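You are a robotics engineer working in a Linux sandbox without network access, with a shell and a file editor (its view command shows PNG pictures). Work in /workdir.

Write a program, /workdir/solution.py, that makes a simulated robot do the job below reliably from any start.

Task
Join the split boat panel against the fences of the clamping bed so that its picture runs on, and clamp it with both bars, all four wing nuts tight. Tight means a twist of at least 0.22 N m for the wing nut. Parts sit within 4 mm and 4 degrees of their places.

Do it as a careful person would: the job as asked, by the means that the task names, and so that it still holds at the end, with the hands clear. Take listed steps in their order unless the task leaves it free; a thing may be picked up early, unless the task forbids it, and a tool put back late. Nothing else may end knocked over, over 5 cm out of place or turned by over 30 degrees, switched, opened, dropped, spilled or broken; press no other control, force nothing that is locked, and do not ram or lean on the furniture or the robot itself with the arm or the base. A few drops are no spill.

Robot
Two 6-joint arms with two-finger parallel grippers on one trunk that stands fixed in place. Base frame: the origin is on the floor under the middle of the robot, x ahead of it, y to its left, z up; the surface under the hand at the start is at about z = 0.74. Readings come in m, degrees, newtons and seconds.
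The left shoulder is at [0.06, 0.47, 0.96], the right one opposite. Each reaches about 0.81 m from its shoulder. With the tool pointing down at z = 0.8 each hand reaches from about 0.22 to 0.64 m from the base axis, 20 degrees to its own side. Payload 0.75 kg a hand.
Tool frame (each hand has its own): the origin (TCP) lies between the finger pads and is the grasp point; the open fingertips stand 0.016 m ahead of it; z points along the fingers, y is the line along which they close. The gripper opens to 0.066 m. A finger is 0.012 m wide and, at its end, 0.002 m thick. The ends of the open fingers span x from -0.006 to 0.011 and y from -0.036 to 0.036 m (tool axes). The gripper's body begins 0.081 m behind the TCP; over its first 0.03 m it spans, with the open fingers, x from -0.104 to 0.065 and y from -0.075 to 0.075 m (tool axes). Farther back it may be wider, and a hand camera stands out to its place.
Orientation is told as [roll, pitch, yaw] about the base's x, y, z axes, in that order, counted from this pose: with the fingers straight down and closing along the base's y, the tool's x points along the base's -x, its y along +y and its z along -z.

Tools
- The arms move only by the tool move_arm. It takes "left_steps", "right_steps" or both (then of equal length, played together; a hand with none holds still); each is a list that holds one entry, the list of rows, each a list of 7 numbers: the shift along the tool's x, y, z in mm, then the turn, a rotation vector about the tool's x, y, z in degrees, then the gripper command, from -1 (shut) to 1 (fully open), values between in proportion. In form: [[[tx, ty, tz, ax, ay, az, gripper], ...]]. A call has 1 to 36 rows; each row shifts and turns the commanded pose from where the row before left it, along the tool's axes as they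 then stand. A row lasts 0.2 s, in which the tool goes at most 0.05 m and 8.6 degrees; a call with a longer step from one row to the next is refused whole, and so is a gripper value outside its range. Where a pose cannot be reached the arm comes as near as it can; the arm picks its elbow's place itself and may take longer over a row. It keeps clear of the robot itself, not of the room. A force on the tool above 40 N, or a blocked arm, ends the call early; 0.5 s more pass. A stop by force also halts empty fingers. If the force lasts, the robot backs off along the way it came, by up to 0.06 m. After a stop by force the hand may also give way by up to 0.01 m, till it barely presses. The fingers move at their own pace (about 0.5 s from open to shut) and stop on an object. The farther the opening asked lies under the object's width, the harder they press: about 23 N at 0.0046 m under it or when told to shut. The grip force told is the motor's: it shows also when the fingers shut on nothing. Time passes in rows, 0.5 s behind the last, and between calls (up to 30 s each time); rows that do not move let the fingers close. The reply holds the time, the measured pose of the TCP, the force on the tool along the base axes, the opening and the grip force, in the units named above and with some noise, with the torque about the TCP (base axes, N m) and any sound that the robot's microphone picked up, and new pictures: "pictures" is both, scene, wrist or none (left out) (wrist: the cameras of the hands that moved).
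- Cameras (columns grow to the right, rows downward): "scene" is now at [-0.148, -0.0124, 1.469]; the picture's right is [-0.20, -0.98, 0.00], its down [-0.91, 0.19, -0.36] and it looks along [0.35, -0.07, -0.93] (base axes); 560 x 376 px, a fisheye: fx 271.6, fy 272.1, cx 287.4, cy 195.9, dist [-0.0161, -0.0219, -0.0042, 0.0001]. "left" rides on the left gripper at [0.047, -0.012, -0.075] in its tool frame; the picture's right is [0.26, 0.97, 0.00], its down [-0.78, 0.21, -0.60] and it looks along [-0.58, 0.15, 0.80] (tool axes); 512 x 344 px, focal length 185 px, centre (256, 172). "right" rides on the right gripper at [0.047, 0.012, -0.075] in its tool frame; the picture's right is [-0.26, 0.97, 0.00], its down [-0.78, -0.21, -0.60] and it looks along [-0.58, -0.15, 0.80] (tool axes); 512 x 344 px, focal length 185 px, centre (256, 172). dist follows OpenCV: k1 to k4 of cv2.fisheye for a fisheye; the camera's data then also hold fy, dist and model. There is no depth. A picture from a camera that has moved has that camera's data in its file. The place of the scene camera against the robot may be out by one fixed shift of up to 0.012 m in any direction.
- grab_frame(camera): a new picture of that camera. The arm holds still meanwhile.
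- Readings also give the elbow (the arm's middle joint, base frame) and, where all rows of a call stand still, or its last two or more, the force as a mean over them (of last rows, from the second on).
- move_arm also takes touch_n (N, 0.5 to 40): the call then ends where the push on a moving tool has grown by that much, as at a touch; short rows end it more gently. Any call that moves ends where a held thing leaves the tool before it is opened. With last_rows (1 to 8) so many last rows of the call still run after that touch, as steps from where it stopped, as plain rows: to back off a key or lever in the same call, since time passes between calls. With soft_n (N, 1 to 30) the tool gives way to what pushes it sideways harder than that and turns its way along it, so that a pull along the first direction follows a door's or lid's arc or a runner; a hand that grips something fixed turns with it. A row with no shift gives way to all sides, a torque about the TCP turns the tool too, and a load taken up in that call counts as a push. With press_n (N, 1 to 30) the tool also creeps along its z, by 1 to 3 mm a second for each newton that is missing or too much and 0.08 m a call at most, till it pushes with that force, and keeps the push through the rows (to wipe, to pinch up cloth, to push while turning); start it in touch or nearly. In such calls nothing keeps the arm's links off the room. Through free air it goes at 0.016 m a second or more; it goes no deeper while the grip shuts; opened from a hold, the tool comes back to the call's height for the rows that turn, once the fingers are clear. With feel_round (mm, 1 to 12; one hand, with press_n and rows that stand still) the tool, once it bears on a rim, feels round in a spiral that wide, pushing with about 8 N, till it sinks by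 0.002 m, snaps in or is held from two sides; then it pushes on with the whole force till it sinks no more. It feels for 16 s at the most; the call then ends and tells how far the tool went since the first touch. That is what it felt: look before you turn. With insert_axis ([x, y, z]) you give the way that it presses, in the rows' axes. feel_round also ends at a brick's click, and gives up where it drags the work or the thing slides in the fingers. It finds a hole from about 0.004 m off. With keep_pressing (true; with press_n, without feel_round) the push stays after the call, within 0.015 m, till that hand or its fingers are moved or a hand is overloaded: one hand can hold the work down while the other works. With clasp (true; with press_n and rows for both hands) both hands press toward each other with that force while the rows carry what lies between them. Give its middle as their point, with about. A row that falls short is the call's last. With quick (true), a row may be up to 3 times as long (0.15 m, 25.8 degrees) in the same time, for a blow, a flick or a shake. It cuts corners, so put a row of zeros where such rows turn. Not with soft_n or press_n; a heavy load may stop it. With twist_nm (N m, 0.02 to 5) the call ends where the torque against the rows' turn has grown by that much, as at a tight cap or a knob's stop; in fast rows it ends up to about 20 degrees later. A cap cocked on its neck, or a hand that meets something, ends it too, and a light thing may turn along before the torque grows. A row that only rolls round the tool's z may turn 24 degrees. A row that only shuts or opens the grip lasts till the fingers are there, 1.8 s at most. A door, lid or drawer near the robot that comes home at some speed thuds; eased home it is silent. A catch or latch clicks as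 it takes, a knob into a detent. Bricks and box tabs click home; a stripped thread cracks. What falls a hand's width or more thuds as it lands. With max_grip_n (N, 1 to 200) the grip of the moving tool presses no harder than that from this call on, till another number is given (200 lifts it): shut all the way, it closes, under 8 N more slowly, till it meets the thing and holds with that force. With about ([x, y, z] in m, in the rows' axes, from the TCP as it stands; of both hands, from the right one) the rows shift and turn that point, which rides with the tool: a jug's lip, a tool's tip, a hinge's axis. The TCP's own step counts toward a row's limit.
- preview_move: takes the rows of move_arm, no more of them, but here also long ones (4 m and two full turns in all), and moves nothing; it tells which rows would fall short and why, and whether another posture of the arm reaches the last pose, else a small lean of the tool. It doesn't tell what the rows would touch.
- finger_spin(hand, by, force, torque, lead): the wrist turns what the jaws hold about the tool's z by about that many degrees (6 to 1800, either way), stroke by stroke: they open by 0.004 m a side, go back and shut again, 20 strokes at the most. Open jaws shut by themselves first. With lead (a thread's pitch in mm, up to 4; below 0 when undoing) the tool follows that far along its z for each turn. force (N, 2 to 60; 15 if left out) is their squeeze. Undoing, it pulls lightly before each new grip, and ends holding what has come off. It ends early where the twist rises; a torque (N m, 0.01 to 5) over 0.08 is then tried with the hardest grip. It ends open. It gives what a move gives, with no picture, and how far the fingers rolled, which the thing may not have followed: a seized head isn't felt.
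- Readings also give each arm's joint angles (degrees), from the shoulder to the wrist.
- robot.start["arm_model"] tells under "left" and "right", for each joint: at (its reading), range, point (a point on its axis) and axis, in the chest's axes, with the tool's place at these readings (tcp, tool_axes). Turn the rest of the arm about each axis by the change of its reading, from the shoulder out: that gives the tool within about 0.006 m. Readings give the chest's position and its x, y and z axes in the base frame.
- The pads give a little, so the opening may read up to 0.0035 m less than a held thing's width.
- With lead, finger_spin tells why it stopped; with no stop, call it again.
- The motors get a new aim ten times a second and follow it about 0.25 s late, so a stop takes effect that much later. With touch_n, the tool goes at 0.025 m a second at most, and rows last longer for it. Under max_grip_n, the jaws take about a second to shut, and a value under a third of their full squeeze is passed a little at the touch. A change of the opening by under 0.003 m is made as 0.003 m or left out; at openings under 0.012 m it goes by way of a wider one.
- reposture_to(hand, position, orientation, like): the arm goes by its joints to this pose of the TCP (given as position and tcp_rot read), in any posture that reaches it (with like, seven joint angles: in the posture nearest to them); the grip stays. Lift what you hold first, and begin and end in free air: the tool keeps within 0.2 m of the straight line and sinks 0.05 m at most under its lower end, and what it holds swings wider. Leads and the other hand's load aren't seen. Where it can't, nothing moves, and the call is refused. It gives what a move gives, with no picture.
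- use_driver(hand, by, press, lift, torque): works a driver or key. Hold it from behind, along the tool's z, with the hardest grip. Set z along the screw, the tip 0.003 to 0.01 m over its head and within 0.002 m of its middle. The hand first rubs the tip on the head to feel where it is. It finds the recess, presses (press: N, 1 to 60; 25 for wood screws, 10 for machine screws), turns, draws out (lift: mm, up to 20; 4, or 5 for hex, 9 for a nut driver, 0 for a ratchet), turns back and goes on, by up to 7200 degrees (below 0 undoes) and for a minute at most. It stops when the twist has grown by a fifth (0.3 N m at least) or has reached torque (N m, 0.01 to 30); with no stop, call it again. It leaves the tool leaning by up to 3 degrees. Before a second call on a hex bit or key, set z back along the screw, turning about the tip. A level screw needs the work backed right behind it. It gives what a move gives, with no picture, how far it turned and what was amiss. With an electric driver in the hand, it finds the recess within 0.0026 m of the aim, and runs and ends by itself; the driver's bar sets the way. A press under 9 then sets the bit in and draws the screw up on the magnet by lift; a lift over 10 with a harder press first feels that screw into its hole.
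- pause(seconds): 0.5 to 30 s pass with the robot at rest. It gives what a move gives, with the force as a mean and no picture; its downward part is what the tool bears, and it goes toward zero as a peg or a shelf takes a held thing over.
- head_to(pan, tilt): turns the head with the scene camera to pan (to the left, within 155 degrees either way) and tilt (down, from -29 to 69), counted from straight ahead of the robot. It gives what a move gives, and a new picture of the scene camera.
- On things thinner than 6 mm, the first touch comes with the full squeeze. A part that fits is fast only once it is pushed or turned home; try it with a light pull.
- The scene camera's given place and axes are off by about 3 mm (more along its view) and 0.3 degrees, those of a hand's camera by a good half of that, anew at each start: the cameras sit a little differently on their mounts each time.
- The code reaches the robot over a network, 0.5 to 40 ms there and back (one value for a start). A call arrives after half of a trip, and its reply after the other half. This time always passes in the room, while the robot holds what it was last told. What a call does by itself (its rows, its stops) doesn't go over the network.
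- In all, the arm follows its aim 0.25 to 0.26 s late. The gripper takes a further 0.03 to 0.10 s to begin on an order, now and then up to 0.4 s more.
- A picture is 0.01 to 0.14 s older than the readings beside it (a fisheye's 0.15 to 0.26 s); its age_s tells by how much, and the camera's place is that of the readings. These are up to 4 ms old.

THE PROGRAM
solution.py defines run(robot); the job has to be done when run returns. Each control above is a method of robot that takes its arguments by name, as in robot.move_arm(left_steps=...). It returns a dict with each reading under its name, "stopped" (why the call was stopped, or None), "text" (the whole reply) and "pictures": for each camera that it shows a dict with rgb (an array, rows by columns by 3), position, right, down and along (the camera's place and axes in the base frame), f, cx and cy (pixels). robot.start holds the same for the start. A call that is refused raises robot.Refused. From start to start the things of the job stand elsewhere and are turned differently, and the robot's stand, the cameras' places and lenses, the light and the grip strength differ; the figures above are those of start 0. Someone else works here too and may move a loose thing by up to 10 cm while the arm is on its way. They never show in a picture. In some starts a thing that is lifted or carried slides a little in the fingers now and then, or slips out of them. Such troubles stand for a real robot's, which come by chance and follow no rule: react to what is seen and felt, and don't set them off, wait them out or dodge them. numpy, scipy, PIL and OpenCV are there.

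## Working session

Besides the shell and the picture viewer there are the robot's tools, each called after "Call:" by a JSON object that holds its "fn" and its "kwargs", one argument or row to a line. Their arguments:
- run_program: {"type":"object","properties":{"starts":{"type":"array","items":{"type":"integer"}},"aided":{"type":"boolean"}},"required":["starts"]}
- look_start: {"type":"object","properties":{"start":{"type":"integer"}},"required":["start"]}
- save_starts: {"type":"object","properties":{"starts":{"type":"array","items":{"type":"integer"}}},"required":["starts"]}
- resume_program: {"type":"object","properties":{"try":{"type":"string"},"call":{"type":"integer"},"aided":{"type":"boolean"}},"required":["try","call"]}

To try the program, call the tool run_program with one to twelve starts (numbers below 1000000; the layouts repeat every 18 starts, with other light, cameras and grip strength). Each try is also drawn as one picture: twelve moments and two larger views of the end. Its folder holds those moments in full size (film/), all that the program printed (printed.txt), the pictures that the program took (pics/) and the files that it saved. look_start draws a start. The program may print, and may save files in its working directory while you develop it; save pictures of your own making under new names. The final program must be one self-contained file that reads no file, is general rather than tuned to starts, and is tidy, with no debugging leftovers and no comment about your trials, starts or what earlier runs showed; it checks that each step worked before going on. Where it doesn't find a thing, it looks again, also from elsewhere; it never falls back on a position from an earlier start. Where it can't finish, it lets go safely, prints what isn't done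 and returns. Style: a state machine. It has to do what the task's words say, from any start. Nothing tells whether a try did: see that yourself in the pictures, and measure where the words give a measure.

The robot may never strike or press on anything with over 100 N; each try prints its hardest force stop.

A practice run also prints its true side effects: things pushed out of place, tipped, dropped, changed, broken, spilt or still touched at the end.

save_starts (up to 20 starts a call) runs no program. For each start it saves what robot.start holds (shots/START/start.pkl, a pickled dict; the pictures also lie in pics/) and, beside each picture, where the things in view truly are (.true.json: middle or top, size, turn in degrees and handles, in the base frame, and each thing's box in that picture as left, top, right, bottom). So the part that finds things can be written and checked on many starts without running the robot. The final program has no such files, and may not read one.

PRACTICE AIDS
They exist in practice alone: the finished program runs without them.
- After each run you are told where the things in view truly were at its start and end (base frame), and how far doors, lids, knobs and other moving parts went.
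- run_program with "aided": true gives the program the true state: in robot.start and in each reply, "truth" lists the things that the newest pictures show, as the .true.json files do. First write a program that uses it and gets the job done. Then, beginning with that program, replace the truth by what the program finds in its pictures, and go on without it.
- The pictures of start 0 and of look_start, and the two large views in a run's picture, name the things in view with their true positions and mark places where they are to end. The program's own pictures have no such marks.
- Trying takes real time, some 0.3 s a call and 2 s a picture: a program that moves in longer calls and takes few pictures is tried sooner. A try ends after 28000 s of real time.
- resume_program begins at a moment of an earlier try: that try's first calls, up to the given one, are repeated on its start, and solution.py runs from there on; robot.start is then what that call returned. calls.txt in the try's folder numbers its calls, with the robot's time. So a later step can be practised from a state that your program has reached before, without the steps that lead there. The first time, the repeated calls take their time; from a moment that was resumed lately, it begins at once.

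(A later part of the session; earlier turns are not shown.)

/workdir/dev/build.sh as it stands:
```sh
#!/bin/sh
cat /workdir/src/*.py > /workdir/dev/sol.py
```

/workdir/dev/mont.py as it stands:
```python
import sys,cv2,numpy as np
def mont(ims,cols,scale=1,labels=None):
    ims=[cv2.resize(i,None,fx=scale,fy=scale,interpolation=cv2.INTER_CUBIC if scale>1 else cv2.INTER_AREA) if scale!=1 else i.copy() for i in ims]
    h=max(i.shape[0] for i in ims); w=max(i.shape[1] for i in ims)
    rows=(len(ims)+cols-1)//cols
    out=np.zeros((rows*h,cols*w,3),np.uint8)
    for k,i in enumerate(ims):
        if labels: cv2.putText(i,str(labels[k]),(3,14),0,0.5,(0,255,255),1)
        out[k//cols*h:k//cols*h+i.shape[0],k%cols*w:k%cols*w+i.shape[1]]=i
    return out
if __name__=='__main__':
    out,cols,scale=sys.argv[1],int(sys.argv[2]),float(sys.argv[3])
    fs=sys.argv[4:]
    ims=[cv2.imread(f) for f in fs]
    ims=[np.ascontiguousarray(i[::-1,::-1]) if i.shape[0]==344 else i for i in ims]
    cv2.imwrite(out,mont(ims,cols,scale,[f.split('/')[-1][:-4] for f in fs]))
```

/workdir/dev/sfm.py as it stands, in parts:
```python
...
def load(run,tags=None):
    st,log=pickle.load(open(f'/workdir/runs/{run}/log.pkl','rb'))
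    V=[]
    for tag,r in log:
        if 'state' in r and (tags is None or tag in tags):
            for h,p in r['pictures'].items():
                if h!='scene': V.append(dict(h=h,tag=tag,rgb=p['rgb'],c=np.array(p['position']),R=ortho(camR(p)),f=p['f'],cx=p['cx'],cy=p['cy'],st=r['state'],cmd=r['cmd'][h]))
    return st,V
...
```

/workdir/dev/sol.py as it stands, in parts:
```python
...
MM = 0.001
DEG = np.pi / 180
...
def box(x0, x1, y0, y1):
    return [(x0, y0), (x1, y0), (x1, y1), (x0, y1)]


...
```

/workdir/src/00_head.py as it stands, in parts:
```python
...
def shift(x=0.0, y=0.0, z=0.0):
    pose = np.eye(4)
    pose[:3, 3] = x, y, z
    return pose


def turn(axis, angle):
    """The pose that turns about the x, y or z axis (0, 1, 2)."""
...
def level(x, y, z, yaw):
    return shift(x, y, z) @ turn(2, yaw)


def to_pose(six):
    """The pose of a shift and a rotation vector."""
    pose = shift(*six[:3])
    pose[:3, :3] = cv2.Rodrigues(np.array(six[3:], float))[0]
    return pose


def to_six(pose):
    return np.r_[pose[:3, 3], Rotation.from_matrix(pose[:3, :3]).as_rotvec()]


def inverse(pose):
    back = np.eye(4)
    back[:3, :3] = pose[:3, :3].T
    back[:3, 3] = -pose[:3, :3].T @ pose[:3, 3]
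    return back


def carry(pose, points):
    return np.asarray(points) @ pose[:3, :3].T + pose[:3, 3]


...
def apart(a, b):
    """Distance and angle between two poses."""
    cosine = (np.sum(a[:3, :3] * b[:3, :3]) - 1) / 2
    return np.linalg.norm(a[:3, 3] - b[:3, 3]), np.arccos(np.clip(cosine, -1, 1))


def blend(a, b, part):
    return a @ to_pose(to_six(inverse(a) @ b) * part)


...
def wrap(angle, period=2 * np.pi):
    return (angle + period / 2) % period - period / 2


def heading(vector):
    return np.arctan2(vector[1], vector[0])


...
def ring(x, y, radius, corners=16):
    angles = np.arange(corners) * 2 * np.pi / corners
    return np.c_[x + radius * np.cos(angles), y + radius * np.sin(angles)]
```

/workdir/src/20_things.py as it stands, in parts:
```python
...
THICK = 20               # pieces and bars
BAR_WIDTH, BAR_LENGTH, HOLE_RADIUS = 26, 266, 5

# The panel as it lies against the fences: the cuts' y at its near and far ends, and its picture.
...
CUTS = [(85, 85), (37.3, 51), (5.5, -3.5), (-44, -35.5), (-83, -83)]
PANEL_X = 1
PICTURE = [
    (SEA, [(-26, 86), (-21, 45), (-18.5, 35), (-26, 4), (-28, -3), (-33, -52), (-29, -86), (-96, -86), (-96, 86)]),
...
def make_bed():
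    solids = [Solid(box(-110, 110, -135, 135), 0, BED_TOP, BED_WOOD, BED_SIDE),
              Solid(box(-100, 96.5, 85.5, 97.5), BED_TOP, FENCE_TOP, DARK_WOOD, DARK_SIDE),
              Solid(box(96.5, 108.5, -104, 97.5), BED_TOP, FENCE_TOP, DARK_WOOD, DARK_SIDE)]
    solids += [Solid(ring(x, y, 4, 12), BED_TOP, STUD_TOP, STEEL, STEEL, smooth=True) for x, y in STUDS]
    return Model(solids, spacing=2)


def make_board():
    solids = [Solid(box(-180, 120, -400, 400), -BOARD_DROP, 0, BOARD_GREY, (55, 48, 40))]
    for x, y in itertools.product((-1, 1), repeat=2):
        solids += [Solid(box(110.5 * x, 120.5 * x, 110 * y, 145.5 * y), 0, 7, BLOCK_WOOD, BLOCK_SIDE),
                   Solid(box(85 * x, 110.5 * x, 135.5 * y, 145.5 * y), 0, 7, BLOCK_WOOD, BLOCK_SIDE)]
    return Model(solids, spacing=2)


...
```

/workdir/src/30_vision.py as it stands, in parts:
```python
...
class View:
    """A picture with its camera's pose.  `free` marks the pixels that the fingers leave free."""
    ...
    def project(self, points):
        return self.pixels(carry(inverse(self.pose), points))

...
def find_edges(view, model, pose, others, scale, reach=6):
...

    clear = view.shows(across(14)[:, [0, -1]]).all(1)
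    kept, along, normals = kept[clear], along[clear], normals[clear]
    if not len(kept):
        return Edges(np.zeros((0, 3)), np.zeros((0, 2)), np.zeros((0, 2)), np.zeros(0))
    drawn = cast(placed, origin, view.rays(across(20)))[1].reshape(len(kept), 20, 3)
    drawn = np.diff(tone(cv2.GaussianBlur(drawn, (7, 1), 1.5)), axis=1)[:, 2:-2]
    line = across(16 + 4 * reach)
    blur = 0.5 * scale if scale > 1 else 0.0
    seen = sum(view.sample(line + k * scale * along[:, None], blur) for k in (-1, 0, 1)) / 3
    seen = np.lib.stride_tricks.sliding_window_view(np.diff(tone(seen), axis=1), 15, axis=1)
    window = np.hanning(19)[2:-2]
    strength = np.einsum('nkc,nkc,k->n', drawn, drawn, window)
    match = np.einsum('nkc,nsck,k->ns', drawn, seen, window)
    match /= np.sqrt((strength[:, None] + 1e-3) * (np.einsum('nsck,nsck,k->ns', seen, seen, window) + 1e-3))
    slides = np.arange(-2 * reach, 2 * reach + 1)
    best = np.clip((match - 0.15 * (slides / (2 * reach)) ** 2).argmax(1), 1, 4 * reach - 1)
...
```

```bash
cd /workdir/src; python3 - <<'EOF'
import re
s=open('20_things.py').read()
s=s.replace("box(-100, 96.5, 85.5, 97.5)","box(-100, 96.4, 85.2, 97.2)").replace("box(96.5, 108.5, -104, 97.5)","box(96.4, 108.6, -104.4, 97.2)")
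s=s.replace("box(110.5 * x, 120.5 * x, 110 * y, 145.5 * y)","box(110.5 * x, 121 * x, 111.5 * y, 146.3 * y)").replace("box(85 * x, 110.5 * x, 135.5 * y, 145.5 * y)","box(86 * x, 110.5 * x, 135.5 * y, 146.3 * y)")
s=s.replace("ring(x, y, 4, 12)","ring(x, y, 3.9, 12)").replace("26, 266, 5\n","26, 266, 4.8\n").replace("PANEL_X = 1\n","PANEL_X = 1.2\n")
open('20_things.py','w').write(s)
s=open('30_vision.py').read()
s=s.replace("blur = 0.5 * scale if scale > 1 else 0.0","blur = 0.55 * scale")
open('30_vision.py','w').write(s)
EOF
cat > 40_arm.py <<'EOF'
# ---------------------------------------------------------------------------------------- arms

DOWN = turn(1, np.pi)
SLACK = np.array([0.12, 1.05, 0.3, 0.1, 0.12, 0.08]) * DEG     # half of each joint's dead band
OFFSET_DOUBT = np.array([1.2, 0.7, 0.7, 2.5, 2.5, 3.0]) * DEG
MOUNT_DOUBT = np.r_[[2 * MM] * 3, [0.15 * DEG] * 3]
FULL_OPENING = 0.066


class Trouble(Exception):
    """A step did not go as planned."""


def aim(point, azimuth, lean, roll=0.0):
    """The tool at a point, its fingers leaning from straight down toward an azimuth."""
    return level(*point, azimuth) @ turn(1, np.pi - lean) @ turn(2, roll)


class Linkage:
    """The kinematics of one arm, taken from the robot's own description."""

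    def __init__(self, start, side):
        model = start['arm_model'][side]
        points, axes, at = np.array(model['point']), np.array(model['axis']), np.array(model['at']) * DEG
        used = [0, 1, 3, 4, 5, 6]
        self.low, self.high = np.array(model['range'])[used].T * DEG
        self.low[2] = 22 * DEG
        self.sense = np.sign(axes[0, 2])
        self.shoulder = points[1] + start['chest position']
        upper = points[3] - points[1]
        self.upper, self.fore = np.linalg.norm(upper), np.linalg.norm(points[5] - points[3])
        self.hand = np.linalg.norm(model['tcp'] - points[5])
        self.crank = np.arctan2(upper @ np.cross(axes[1], Z), upper[2]) - at[1]

    def forward(self, q):
        s = self.sense
        elbow = level(*self.shoulder, s * q[0]) @ turn(1, q[1] + self.crank) @ shift(z=self.upper)
        wrist = elbow @ turn(1, q[2] - self.crank) @ shift(z=self.fore) @ turn(2, s * q[3]) @ turn(1, q[4])
        return wrist @ turn(2, s * q[5]) @ shift(z=self.hand)

    def backward(self, pose):
        """The joint angles of a pose, elbow up, whatever their ranges; None out of reach."""
        wrist = pose[:3, 3] - pose[:3, 2] * self.hand - self.shoulder
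        cosine = (wrist @ wrist - self.upper ** 2 - self.fore ** 2) / (2 * self.upper * self.fore)
        if abs(cosine) > 1:
            return None
        bend, azimuth = np.arccos(cosine), heading(wrist)
        slope = np.arctan2(np.hypot(*wrist[:2]), wrist[2]) \
            - np.arctan2(self.fore * np.sin(bend), self.upper + self.fore * cosine)
        rest = (turn(1, -slope - bend) @ turn(2, -azimuth) @ pose)[:3, :3]
        return np.array([self.sense * azimuth, slope - self.crank, bend + self.crank,
                         self.sense * heading(rest[:, 2]), np.arccos(np.clip(rest[2, 2], -1, 1)),
                         self.sense * np.arctan2(rest[2, 1], -rest[2, 0])])


class Arm:
    """One arm.  Poses are true ones: the readings mended by the calibration."""

    def __init__(self, robot, side):
        self.robot, self.side = robot, side
        self.linkage = Linkage(robot.start, side)
        self.offsets, self.mount = np.zeros(6), np.zeros(6)
        self.take(robot.start)
        self.camera = inverse(self.read) @ View(robot.start['pictures'][side]).pose
        self.opening = FULL_OPENING
        self.restart()

    def take(self, reply):
        side = self.side
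        self.read = shift(*reply[side + '_position'])
        self.read[:3, :3] = Rotation.from_euler('xyz', reply[side + '_tcp_rot'], degrees=True).as_matrix()
        self.read = self.read @ DOWN
        self.q = np.array(reply[side + '_joint angles'])[[0, 1, 3, 4, 5, 6]] * DEG
        self.width, self.squeeze = reply[side + '_width'], reply[side + '_finger_force']
        self.force, self.moment = (np.array(reply[side + name]) for name in ('_contact_force', '_moment'))
        exact = self.linkage.backward(self.read)
        if exact is not None and np.abs(exact - self.q).max() < 1 * DEG:
            self.q = exact

    def restart(self):
        """The command begins anew from where the arm is."""
        self.command, self.slack, self.bias = self.q.copy(), np.zeros(6), np.zeros(6)

    def mend(self, q, offsets):
        return self.linkage.forward(q + offsets) @ inverse(self.linkage.forward(q))

    @property
    def pose(self):
        return self.mend(self.q, self.offsets) @ self.read

    def joints(self, pose, margin=3 * DEG):
        """The joint readings at which the tool has that pose; None if there are none to spare."""
        q = self.linkage.backward(pose)
        if q is None:
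            return None
        q = q - self.offsets
        q[5] = wrap(q[5])
        inside = (q > self.linkage.low + margin).all() and (q < self.linkage.high - margin).all()
        return q if inside and q[4] > 12 * DEG else None

    def tool(self, q):
        return self.linkage.forward(q + self.offsets)

    def eye(self, pose):
        """The hand camera's pose when the tool has that one."""
        return pose @ self.camera @ to_pose(self.mount)

    def line(self, goal, start=None, step=10 * MM):
        """Joint angles along the straight way to a pose."""
        start = self.pose if start is None else start
        distance, angle = apart(start, goal)
        count = int(max(distance / step, angle / (5 * DEG))) + 1
        way = []
        for part in np.arange(1, count + 1) / count:
            pose = blend(start, goal, part)
            pose[:3, 3] = start[:3, 3] + (goal[:3, 3] - start[:3, 3]) * part
            way.append(self.joints(pose, margin=0.0))
        if any(q is None for q in way) or np.abs(np.diff(way, axis=0)).max(initial=0) > 45 * DEG:
            raise Trouble(f'the {self.side} arm cannot go that way')
        return way

    def pace(self, way, speed, spin):
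        """Spread a way of joint angles over rows."""
        way = [self.q, *way]
        fine = [self.q]
        for a, b in zip(way, way[1:]):
            count = int(np.abs(b - a).max() / (2 * DEG)) + 1
            fine += [a + (b - a) * part for part in np.arange(1, count + 1) / count]
        poses = [self.linkage.forward(q) for q in fine]
        rows = np.cumsum([0] + [np.max(np.divide(apart(a, b), (speed, spin))) + 1e-9
                                for a, b in zip(poses, poses[1:])])
        times = np.linspace(0, rows[-1], int(rows[-1]) + 2)[1:]
        return np.transpose([np.interp(times, rows, column) for column in np.transpose(fine)])

    def play(self, way, speed=35 * MM, spin=7 * DEG, rest=0, touching=False, **options):
        """Follow a way of joint angles, taking up each joint's dead band where it turns round."""
        began, expected, commands = self.q, self.q.copy(), [self.command]
        for q in self.pace(way, speed, spin):
            moves = np.abs(q - expected) > 0.04 * DEG
            expected = np.where(moves, q, expected)
            self.slack = np.where(moves, np.sign(q - commands[-1] + self.bias + self.slack) * SLACK, self.slack)
            commands.append(expected + self.bias + self.slack)
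        reply = self.send(commands + commands[-1:] * rest, **options)
        if not touching and not reply['stopped']:
            lead = self.command - self.q
            moved = np.abs(self.q - began) > 1 * DEG
            self.bias = np.where(moved, lead - self.slack, np.clip(self.bias, lead - SLACK, lead + SLACK))
            self.slack = lead - self.bias
        return reply

    def send(self, commands, **options):
        """Play commanded joint angles as rows."""
        grip = float(np.clip(2 * self.opening / FULL_OPENING - 1, -1, 1))
        rows, poses = [], [self.linkage.forward(q) for q in commands]
        for a, b in zip(poses, poses[1:]):
            step = to_six(inverse(a) @ b)
            turning = np.linalg.norm(step[3:]) / (8.5 * DEG)
            if np.linalg.norm(step[:5]) < 1e-6:
                step[:5], turning = 0, abs(step[5]) / (23.5 * DEG)
            count = int(max(np.linalg.norm(step[:3]) / 0.049, turning)) + 1
            for k in range(count):
                part = to_pose(np.r_[0, 0, 0, step[3:] * k / count])[:3, :3].T @ step[:3]
                rows.append([*(part / count / MM).tolist(), *(step[3:] / count / DEG).tolist(), grip])
        for first in range(0, len(rows), 36):
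            reply = self.robot.move_arm(**{self.side + '_steps': [rows[first:first + 36]]}, **options)
            self.take(reply)
            if reply['stopped']:
                self.restart()
                return reply
        self.command = commands[-1]
        return reply

    def slide(self, goal, speed=20 * MM, **options):
        return self.play(self.line(goal), speed, **options)

    def settle(self, goal, within=0.6 * MM, tries=5):
        """Creep up to a pose until the readings agree with it."""
        for _ in range(tries):
            distance, angle = apart(self.pose, goal)
            if distance < within and angle < 0.8 * DEG:
                return
            self.slide(goal, 8 * MM, rest=1)

    def grip(self, opening, rest=4, **options):
        self.opening = opening
        return self.send([self.command] * (1 + rest), **options)

    def look(self):
        view = View(self.robot.grab_frame(camera=self.side)['pictures'][self.side])
        view.read, view.q, view.arm, view.width = view.pose, self.q, self, self.width
        view.pose = self.mend(self.q, self.offsets) @ view.read @ to_pose(self.mount)
        return view


EOF
cd ../dev; ./build.sh
cat > rec.py <<'EOF'
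"dev-only: records everything that passes between the program and the robot"
import pickle, cv2, numpy as np, sys, contextlib, traceback, time
class Rec:
    def __init__(s,robot):
        s._r=robot; s.start=robot.start; s.Refused=robot.Refused; s.log=[]; s.tag=''; s.n=0
    def __getattr__(s,name):
        f=getattr(s._r,name)
        def g(**kw):
            r=f(**kw); s.n+=1; s.log.append((s.tag,name,kw,r))
            if 'time_s' in r: s.t=r['time_s']
            return r
        return g
@contextlib.contextmanager
def recorded(robot):
    r=Rec(robot); r.extra={}; old=sys.stdout; sys.stdout=open('out.txt','w',buffering=1); t=time.time()
    try: yield r
    except Exception: traceback.print_exc(file=sys.stdout)
    finally:
        print('real',round(time.time()-t),'cpu',round(time.process_time()))
        sys.stdout=old; pickle.dump((r.start,r.log,r.extra),open('log.pkl','wb'))
def things(rep,name):
    t=rep['truth']; t=t['things'] if isinstance(t,dict) else t
    return [x for x in t if x['name']==name]
EOF
cat > ../solution.py <<'EOF'
import sys; sys.path.insert(0,'/workdir/dev')
from dbg import *
from rec import *
def run(robot):
  with recorded(robot) as robot:
    L,R=Arm(robot,'left'),Arm(robot,'right'); keep=robot.extra
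    # offsets known from the bundle adjustment of start 0
    R.offsets=np.array([0.72,0,0.07,0.45,-2.71,0.49])*DEG; L.offsets=np.array([-1.97,0.12,0.08,2.08,2.17,3.72])*DEG
    def go(a,T,tag=None):
        q=a.joints(T)
        if q is None: print('unreachable',tag); return False
        a.play([q],rest=2); e0=to_six(inverse(T)@a.pose); n=robot.n
        a.settle(T); print(a.side,tag,(a.pose[:3,3]-T[:3,3])/MM,'first',e0[:3]/MM,'n',robot.n-n,'bias',a.bias/DEG)
        return True
    def shot(a,tag):
        v=a.look(); v.arm=a.side; keep.setdefault(tag,[]).append((v,L.pose,R.pose,L.width,R.width,L.q,R.q))
    def camat(a,target,az,el,d,px=(256,110),rolls=range(0,360,15),zmin=0.8):
        best=None
        c=np.array(target)+d*np.array([np.cos(az*DEG)*np.cos(el*DEG),np.sin(az*DEG)*np.cos(el*DEG),np.sin(el*DEG)])
        for r in rolls:
            T=level(*c,az*DEG+np.pi)@turn(1,np.pi/2+el*DEG)@turn(2,r*DEG)@turn(0,np.arctan((px[1]-172)/185))@inverse(a.camera)
            pts=carry(T,[[0,.036,.016],[0,-.036,.016],[-.104,.03,-.09],[-.104,-.03,-.09],[.065,0,-.08],[0,.08,-.08],[0,-.08,-.08],[0,0,-.2]])
            if a.joints(T,5*DEG) is None or pts[:,2].min()<zmin: continue
            s=T[2,2]
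            if best is None or s<best[0]: best=(s,T)
        return best and best[1]
    go(L,aim([.3,.5,1.05],0,0))
    # nuts
    for az,el,d in [(180,89,.11),(0,89,.10),(180,60,.11),(135,60,.11),(90,60,.11),(45,60,.11),(0,60,.11),(-45,60,.11),(-90,60,.11),(-135,60,.11),(-90,35,.12),(180,35,.12),(-135,35,.12),(-45,35,.12),(0,35,.12)]:
        T=camat(R,[.421,-.339,.761],az,el,d,zmin=0.785)
        if T is None: print('none',az,el); continue
        R.slide(shift(z=0.05)@R.pose); R.play([R.joints(shift(z=0.05)@T,0)]); go(R,T,(az,el)); shot(R,'nut')
    R.slide(shift(z=0.08)@R.pose)
    # stud close-ups
    for az,el,d in [(180,89,.10),(-135,50,.1),(-90,45,.1),(180,45,.1),(-45,50,.1)]:
        T=camat(R,[.419,-.054,.815],az,el,d,zmin=0.835)
        if T is None: print('none',az,el); continue
        if go(R,T,(az,el)): shot(R,'stud')
    # own fingers
    go(R,aim([.45,-.02,.9],0.6,0.3,np.pi+.6))
    for w in (0.066,0.045,0.03,0.015,0.0):
        R.grip(w,5); shot(R,'own')
    R.grip(0.03,5)
    # the right gripper seen from the left camera
    tgt=np.array([.36,-.0,.93])
    T=camat(L,tgt+[0,0,.06],110,25,.24,zmin=0.87); go(L,T,'watch')
    for roll in (0,45,90,135,180,-45,-90):
        if go(R,aim(tgt,55*DEG,10*DEG,roll*DEG*0.9),roll): shot(L,'other')
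EOF
```

```text
(no output)
```

Call:
{"fn": "run_program", "kwargs": {
  "starts": [0],
  "aided": true
}}

```text
start 0: the program ran to its end; ended at 83 s after 69 calls; force stops 0; side effects: none; picture: runs/006_start0/film.png
truly, at the start (base frame, m): sun piece middle [0.474, -0.245, 0.762], turned 92.0 degrees; red sail piece middle [0.478, 0.266, 0.762], turned -90.0 degrees; white sail piece middle [0.478, -0.15, 0.762], turned -90.0 degrees; sprig piece middle [0.478, 0.352, 0.762], turned -90.0 degrees; clamping bar middle [0.318, 0.215, 0.762], turned -90.0 degrees; clamping bar middle [0.318, -0.105, 0.762], turned -90.0 degrees; wing nut middle [0.594, 0.426, 0.761], turned 48.0 degrees; wing nut middle [0.493, -0.329, 0.761], turned -166.0 degrees; wing nut middle [0.425, 0.469, 0.749], turned -86.0 degrees; wing nut middle [0.421, -0.339, 0.761], turned 8.0 degrees; clamp work board middle [0.443, 0.055, 0.749], turned -90.0 degrees; clamping bed middle [0.473, 0.055, 0.786], turned -90.0 degrees; blue work t-shirt middle [0.482, 0.602, 0.784], its own corners (two of the hem, then the upper outer ends) [[0.576, 0.61, 0.744], [0.472, 0.583, 0.742], [0.563, 0.731, 0.752], [0.551, 0.543, 0.741]], the middle of its top edge [0.372, 0.634, 0.744], 12% lying open; clamp leaflet middle [0.736, 0.15, 0.873], turned -91.0 degrees
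truly, at the end (base frame, m): sun piece middle [0.474, -0.245, 0.762], turned 92.0 degrees; red sail piece middle [0.478, 0.266, 0.762], turned -90.0 degrees; white sail piece middle [0.478, -0.15, 0.762], turned -90.0 degrees; sprig piece middle [0.478, 0.352, 0.762], turned -90.0 degrees; clamping bar middle [0.318, 0.215, 0.762], turned -90.0 degrees; clamping bar middle [0.318, -0.105, 0.762], turned -90.0 degrees; wing nut middle [0.594, 0.426, 0.761], turned 48.0 degrees; wing nut middle [0.493, -0.329, 0.761], turned -166.0 degrees; wing nut middle [0.425, 0.469, 0.749], turned -86.0 degrees; wing nut middle [0.421, -0.339, 0.761], turned 8.0 degrees; clamp work board middle [0.443, 0.055, 0.749], turned -90.0 degrees; clamping bed middle [0.473, 0.055, 0.786], turned -90.0 degrees; clamp leaflet middle [0.736, 0.15, 0.873], turned -91.0 degrees
```

```bash
cd /workdir; cat runs/006_start0/out.txt | cut -c1-170; cd dev; cat > t11.py <<'EOF'
from dbg import *
st,log,keep=pickle.load(open('../runs/006_start0/log.pkl','rb'))
ims=[]
for v,*_ in keep['nut']:
    c=v.project(np.array([.421,-.333,.761])).astype(int); im=np.pad(v.rgb,((70,70),(70,70),(0,0)))[c[1]:c[1]+140,c[0]:c[0]+140,::-1]; ims.append(im)
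for v,*_ in keep['stud']:
    c=v.project(np.array([.419,-.054,.815])).astype(int); im=np.pad(v.rgb,((70,70),(70,70),(0,0)))[c[1]:c[1]+140,c[0]:c[0]+140,::-1]; ims.append(im)
cv2.imwrite('../v/a.png',mont(ims,5,2.4))
cv2.imwrite('../v/b.png',mont([v.rgb[...,::-1] for v,*_ in keep['own']+keep['other']],3,1))
EOF
python3 t11.py
```

```text
left None [1.13 0.69 0.57] first [ 0.08  0.19 -1.44] n 5 bias [ 0.48  0.05 -0.35 -0.46 -0.01  0.27]
none 180 89
none 0 89
none 180 60
none 135 60
none 90 60
none 45 60
none 0 60
none -45 60
none -90 60
none -135 60
none -90 35
none 180 35
none -135 35
none -45 35
none 0 35
none 180 89
none -135 50
none -90 45
none 180 45
none -45 50
right None [ 0.47 -0.39  0.52] first [-0.8  -0.26  0.94] n 5 bias [-0.04 -0.22 -0.28 -0.24  0.13  0.19]
left watch [-0.31  0.21 -0.68] first [ 2.18 -2.11  3.78] n 5 bias [-0.25 -0.42 -0.12  0.95  0.11 -0.7 ]
right 0 [-0.32 -0.28 -0.02] first [ 0.19 -1.22  2.02] n 2 bias [ 0.08 -0.63 -0.14 -0.2  -0.08  0.46]
right 45 [0.07 0.12 0.72] first [-0.66 -0.18 -1.1 ] n 5 bias [ 0.07 -0.1  -0.29  0.01  0.05 -0.13]
right 90 [0.56 0.83 3.52] first [-0.15 -0.18  1.11] n 5 bias [ 0.05 -0.31 -0.02 -0.04 -0.02 -0.04]
right 135 [0.07 0.42 0.32] first [-0.17  0.57 -0.25] n 1 bias [ 0.05 -0.31  0.07 -0.04 -0.02  0.08]
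right 180 [ 0.18 -0.47 -0.21] first [-2.24 -0.97  1.67] n 4 bias [ 0.05 -0.31 -0.37  0.08  0.07 -0.06]
right -45 [-0.43  0.02 -0.3 ] first [-2.11 -1.36 -2.7 ] n 3 bias [ 0.03 -0.25 -0.5  -0.08  0.15  0.23]
right -90 [-0.43 -0.28 -0.51] first [ 0.15 -0.97 -1.07] n 5 bias [ 0.03 -0.23 -0.16 -0.    0.16  0.31]
real 97 cpu 1Traceback (most recent call last):
  File "/workdir/dev/t11.py", line 4, in <module>
    for v,*_ in keep['nut']:
                ~~~~^^^^^^^
KeyError: 'nut'
```

```bash
cd /workdir; ls; ls src dev v | head -100; wc -l src/*.py; cat dev/build.sh
```

```text
dev
layouts.txt
pics
runs
shots
solution.py
src
start0
v
dev:
004_start0.bedviews
004_start0.sfm
004_start4.bedviews
004_start4.sfm
__pycache__
base.py
build.sh
dbg.py
e1.py
geo.py
geo2.py
kin.py
mont.py
rec.py
sfm.py
sol.py
t1.py
t10.py
t11.py
t2.py
t3.py
t4.py
t5.py
t6.py
t7.py
t8.py
t9.py

src:
00_head.py
10_solids.py
20_things.py
30_vision.py
40_arm.py

v:
a.png
b.png
c.png
  102 src/00_head.py
   87 src/10_solids.py
   97 src/20_things.py
  141 src/30_vision.py
  194 src/40_arm.py
  621 total
#!/bin/sh
cat /workdir/src/*.py > /workdir/dev/sol.py
```

```bash
cd /workdir; cat src/00_head.py src/10_solids.py src/20_things.py
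```

```text
"""Join the split boat panel on the clamping bed and clamp it with two bars and four wing nuts.

The program is a state machine (class Job).  Beneath it lie models of the things, a fit of those
models to camera pictures, and a layer that plans and plays moves of the two soft arms.
Poses are 4 x 4 matrices in the base frame, in metres; the drawings of the things are in mm.
"""
import itertools
from dataclasses import dataclass, field

import cv2
import numpy as np
from scipy.optimize import least_squares
from scipy.spatial.transform import Rotation

MM = 0.001
DEG = np.pi / 180
X, Y, Z = np.eye(3)


# ------------------------------------------------------------------------------------ geometry

def shift(x=0.0, y=0.0, z=0.0):
    pose = np.eye(4)
    pose[:3, 3] = x, y, z
    return pose


def turn(axis, angle):
    """The pose that turns about the x, y or z axis (0, 1, 2)."""
    i, j = (axis + 1) % 3, (axis + 2) % 3
    pose = np.eye(4)
    pose[i, i] = pose[j, j] = np.cos(angle)
    pose[j, i] = np.sin(angle)
    pose[i, j] = -pose[j, i]
    return pose


def level(x, y, z, yaw):
    return shift(x, y, z) @ turn(2, yaw)


def to_pose(six):
    """The pose of a shift and a rotation vector."""
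    pose = shift(*six[:3])
    pose[:3, :3] = cv2.Rodrigues(np.array(six[3:], float))[0]
    return pose


def to_six(pose):
    return np.r_[pose[:3, 3], Rotation.from_matrix(pose[:3, :3]).as_rotvec()]


def inverse(pose):
    back = np.eye(4)
    back[:3, :3] = pose[:3, :3].T
    back[:3, 3] = -pose[:3, :3].T @ pose[:3, 3]
    return back


def carry(pose, points):
    return np.asarray(points) @ pose[:3, :3].T + pose[:3, 3]


def frame(axes, origin):
    """The pose with the given (nearly orthogonal) axes and origin."""
    u, _, v = np.linalg.svd(np.array(axes, float).T)
    pose = shift(*origin)
    pose[:3, :3] = u @ v
    return pose


def apart(a, b):
    """Distance and angle between two poses."""
    cosine = (np.sum(a[:3, :3] * b[:3, :3]) - 1) / 2
    return np.linalg.norm(a[:3, 3] - b[:3, 3]), np.arccos(np.clip(cosine, -1, 1))


def blend(a, b, part):
    return a @ to_pose(to_six(inverse(a) @ b) * part)


def unit(vectors):
    return vectors / (np.linalg.norm(vectors, axis=-1, keepdims=True) + 1e-12)


def wrap(angle, period=2 * np.pi):
    return (angle + period / 2) % period - period / 2


def heading(vector):
    return np.arctan2(vector[1], vector[0])


def box(x0, x1, y0, y1):
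    return [(x0, y0), (x1, y0), (x1, y1), (x0, y1)]


def ring(x, y, radius, corners=16):
    angles = np.arange(corners) * 2 * np.pi / corners
    return np.c_[x + radius * np.cos(angles), y + radius * np.sin(angles)]


# -------------------------------------------------------------------------------------- solids

class Solid:
    """A convex prism.  `paint` may give the colours of points on its two end faces."""

    def __init__(self, outline, low, high, top, side, pose=np.eye(4), smooth=False, paint=None):
        outline = np.array(outline, float) * MM
        along = np.roll(outline, -1, 0) - outline
        sense = np.sign(np.sum(outline[:, 0] * along[:, 1] - outline[:, 1] * along[:, 0]))
        count = len(outline)
        lower, upper = (carry(pose, np.c_[outline, np.full(count, z * MM)]) for z in (low, high))
        walls = unit(np.c_[along[:, 1], -along[:, 0], np.zeros(count)] * sense)
        self.normals = np.r_[walls, [Z, -Z]] @ pose[:3, :3].T
        self.offsets = np.sum(self.normals * np.r_[lower, upper[:1], lower[:1]], 1)
        self.corners = np.r_[lower, upper]
        self.middle = self.corners.mean(0)
        self.radius = np.linalg.norm(self.corners - self.middle, axis=1).max()
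        self.top, self.side, self.paint = np.array(top, float), np.array(side, float), paint
        self.edges = []
        for i in range(count):
            j = (i + 1) % count
            self.edges += [(upper[i], upper[j], self.normals[[i, count]], False),
                           (lower[i], lower[j], self.normals[[i, count + 1]], False),
                           (lower[j], upper[j], self.normals[[i, j]], smooth)]

    def hit(self, origin, rays):
        """Distance along each ray (inf where it misses) and the face that it enters by."""
        slope = rays @ self.normals.T
        reach = (self.offsets - self.normals @ origin) / np.where(slope == 0, 1e-12, slope)
        entry = np.where(slope < 0, reach, 0)
        near = entry.max(1)
        met = (near > 0) & (near < np.where(slope < 0, np.inf, reach).min(1))
        return np.where(met, near, np.inf), entry.argmax(1)

    def gap(self, points):
        """A lower bound of each point's distance from the solid; negative inside."""
        return (points @ self.normals.T - self.offsets).max(-1)


class Model:
    """A rigid thing: convex solids, and points along its edges and its painted lines."""

    def __init__(self, solids, lines=(), spacing=1.0):
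        self.solids = solids
        edges = [edge for solid in solids for edge in solid.edges]
        for line, z, normal in lines:
            corners = np.c_[line, np.full(len(line), z)] * MM
            edges += [(a, b, np.array([normal, normal]), False) for a, b in zip(corners, corners[1:])]
        counts = [max(1, round(np.linalg.norm(b - a) / (spacing * MM))) for a, b, _, _ in edges]
        parts = np.concatenate([(np.arange(n) + 0.5) / n for n in counts])[:, None]
        start, end, self.faces, self.smooth = (np.repeat(np.array(c), counts, 0) for c in zip(*edges))
        self.points = start + (end - start) * parts
        self.tangents = unit(end - start)
        self.steps = np.linalg.norm(end - start, axis=1) / np.repeat(counts, counts)
        self.ranks = np.arange(len(parts)) * 0.618034 % 1
        self.corners = np.concatenate([solid.corners for solid in solids])

    def gap(self, points):
        return np.min([solid.gap(points) for solid in self.solids], 0)


def cast(placed, origin, rays):
    """Follow unit rays into a list of (model, pose): distance, colour and which one each meets."""
    depth = np.full(len(rays), np.inf)
    colour = np.tile(np.array(TABLE_WOOD, float), (len(rays), 1))
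    which = np.full(len(rays), -1)
    for number, (model, pose) in enumerate(placed):
        start, local = carry(inverse(pose), origin), rays @ pose[:3, :3]
        for solid in model.solids:
            toward = solid.middle - start
            least = np.sum(toward ** 2) - solid.radius ** 2
            tried = np.flatnonzero(local @ toward > (np.sqrt(least) if least > 0 else -np.inf))
            if not len(tried):
                continue
            reach, face = solid.hit(start, local[tried])
            nearer = reach < depth[tried]
            met, reach, face = tried[nearer], reach[nearer], face[nearer]
            depth[met], which[met] = reach, number
            light = np.clip(solid.normals @ pose[2, :3], 0, 1)[face, None]
            colour[met] = solid.side + (solid.top - solid.side) * light
            ends = face >= len(solid.normals) - 2
            if solid.paint and ends.any():
                spots = (start + local[met[ends]] * reach[ends, None]) / MM
                colour[met[ends]] = solid.paint(spots, colour[met[ends]])
    return depth, colour, which


# -------------------------------------------------------------------------------------- things
# The bed's frame lies under its middle, on the work board; x points away from the robot.
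# Every loose thing has its frame at its middle, a wing nut at the middle of its bearing face.

TABLE_WOOD = (140, 98, 52)
BOARD_GREY = (112, 100, 84)
BED_WOOD, BED_SIDE = (180, 132, 85), (85, 58, 32)
DARK_WOOD, DARK_SIDE = (112, 76, 58), (48, 30, 20)
BAR_WOOD, HOLE_BLACK = (116, 84, 70), (22, 15, 12)
BLOCK_WOOD, BLOCK_SIDE = (185, 155, 105), (90, 72, 45)
STEEL = (105, 88, 72)
BRASS, BRASS_SIDE = (165, 130, 50), (110, 85, 30)
SKY, SEA, HULL = (215, 170, 85), (58, 102, 150), (150, 72, 36)
SAIL_RED, SAIL_WHITE, LEAF = (175, 52, 34), (210, 210, 206), (120, 122, 62)
BORDER, CUT_FACE = (145, 52, 45), (82, 66, 38)

BOARD_DROP = 12          # the work board's thickness
BED_TOP, FENCE_TOP, STUD_TOP = 20, 27, 69
STUDS = [(55, 115), (55, -115), (-55, 115), (-55, -115)]
THICK = 20               # pieces and bars
BAR_WIDTH, BAR_LENGTH, HOLE_RADIUS = 26, 266, 4.8

# The panel as it lies against the fences: the cuts' y at its near and far ends, and its picture.
PIECE_NAMES = ('sun piece', 'red sail piece', 'white sail piece', 'sprig piece')
CUTS = [(85, 85), (37.3, 51), (5.5, -3.5), (-44, -35.5), (-83, -83)]
PANEL_X = 1.2
PICTURE = [
    (SEA, [(-26, 86), (-21, 45), (-18.5, 35), (-26, 4), (-28, -3), (-33, -52), (-29, -86), (-96, -86), (-96, 86)]),
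    (HULL, [(-25, 63), (-25, 43), (-30, 2), (-20, -41), (-15.5, -63), (-50, -38), (-50, 41)]),
    (SAIL_RED, [(-12, 59), (-14.5, 6.5), (59, 6)]),
    (SAIL_WHITE, [(-14.5, -3.5), (71, -3.5), (-5, -55.5)]),
    (SAIL_RED, ring(68, 63, 12.5)),
    (LEAF, [(86, -40), (86, -52), (44, -77), (36, -70), (38, -62), (68, -43)]),
    (BORDER, box(89.5, 93.5, -81, 83)), (BORDER, box(-93.5, -89.5, -81, 83)),
    (BORDER, box(-93, 93, 79, 83)), (BORDER, box(-93, 93, -81, -77)),
]


def paint_panel(grain=4):
    """A function that gives the picture's colour at points of the panel."""
    canvas = np.full((200 * grain, 200 * grain, 3), SKY, np.uint8)
    for colour, outline in PICTURE:
        corners = (np.array(outline, float)[:, ::-1] + 100) * grain - 0.5
        cv2.fillPoly(canvas, [np.round(corners * 16).astype(np.int32)], colour, shift=4)
    return lambda x, y: canvas[((x + 100) * grain).astype(int), ((y + 100) * grain).astype(int)]


def make_piece(left, right, picture=paint_panel()):
    """The model of the strip between two cuts, and its place on the bed."""
    middle = (sum(left) + sum(right)) / 4
    outline = np.array([(-95, left[0]), (-95, right[0]), (95, right[1]), (95, left[1])]) - (0, middle)

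    def paint(spots, colour):
        return np.where(spots[:, 2:] > 0, picture(spots[:, 0], spots[:, 1] + middle), colour)

    solid = Solid(outline, -THICK / 2, THICK / 2, (165, 135, 80), CUT_FACE, paint=paint)
    lines = []
    for _, shape in PICTURE[:5]:
        for a, b in zip(shape, np.roll(shape, -1, 0)):
            line = np.linspace(a, b, 2 + int(np.linalg.norm(b - a))) - (0, middle)
            line = line[solid.gap(np.c_[line, np.zeros(len(line))] * MM) < -2 * MM]
            if len(line) > 1:
                lines.append((line[[0, -1]], THICK / 2, Z))
    return Model([solid], lines), shift(PANEL_X * MM, middle * MM, (BED_TOP + THICK / 2) * MM)


def make_bar():
    def paint(spots, colour):
        return np.where(np.hypot(np.abs(spots[:, :1]) - 115, spots[:, 1:2]) < HOLE_RADIUS, HOLE_BLACK, colour)

    outline = box(-BAR_LENGTH / 2, BAR_LENGTH / 2, -BAR_WIDTH / 2, BAR_WIDTH / 2)
    rims = [(ring(x, 0, HOLE_RADIUS, 24)[np.arange(25) % 24], side * THICK / 2, side * Z)
            for x in (-115, 115) for side in (-1, 1)]
    return Model([Solid(outline, -THICK / 2, THICK / 2, BAR_WOOD, DARK_SIDE, paint=paint)], rims)


def make_bed():
    solids = [Solid(box(-110, 110, -135, 135), 0, BED_TOP, BED_WOOD, BED_SIDE),
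              Solid(box(-100, 96.4, 85.2, 97.2), BED_TOP, FENCE_TOP, DARK_WOOD, DARK_SIDE),
              Solid(box(96.4, 108.6, -104.4, 97.2), BED_TOP, FENCE_TOP, DARK_WOOD, DARK_SIDE)]
    solids += [Solid(ring(x, y, 3.9, 12), BED_TOP, STUD_TOP, STEEL, STEEL, smooth=True) for x, y in STUDS]
    return Model(solids, spacing=2)


def make_board():
    solids = [Solid(box(-180, 120, -400, 400), -BOARD_DROP, 0, BOARD_GREY, (55, 48, 40))]
    for x, y in itertools.product((-1, 1), repeat=2):
        solids += [Solid(box(110.5 * x, 121 * x, 111.5 * y, 146.3 * y), 0, 7, BLOCK_WOOD, BLOCK_SIDE),
                   Solid(box(86 * x, 110.5 * x, 135.5 * y, 146.3 * y), 0, 7, BLOCK_WOOD, BLOCK_SIDE)]
    return Model(solids, spacing=2)


PIECES = {name: make_piece(*cuts) for name, cuts in zip(PIECE_NAMES, zip(CUTS, CUTS[1:]))}
BAR, BED, BOARD = make_bar(), make_bed(), make_board()
BENCH = Model(BED.solids + BOARD.solids, spacing=2)
```

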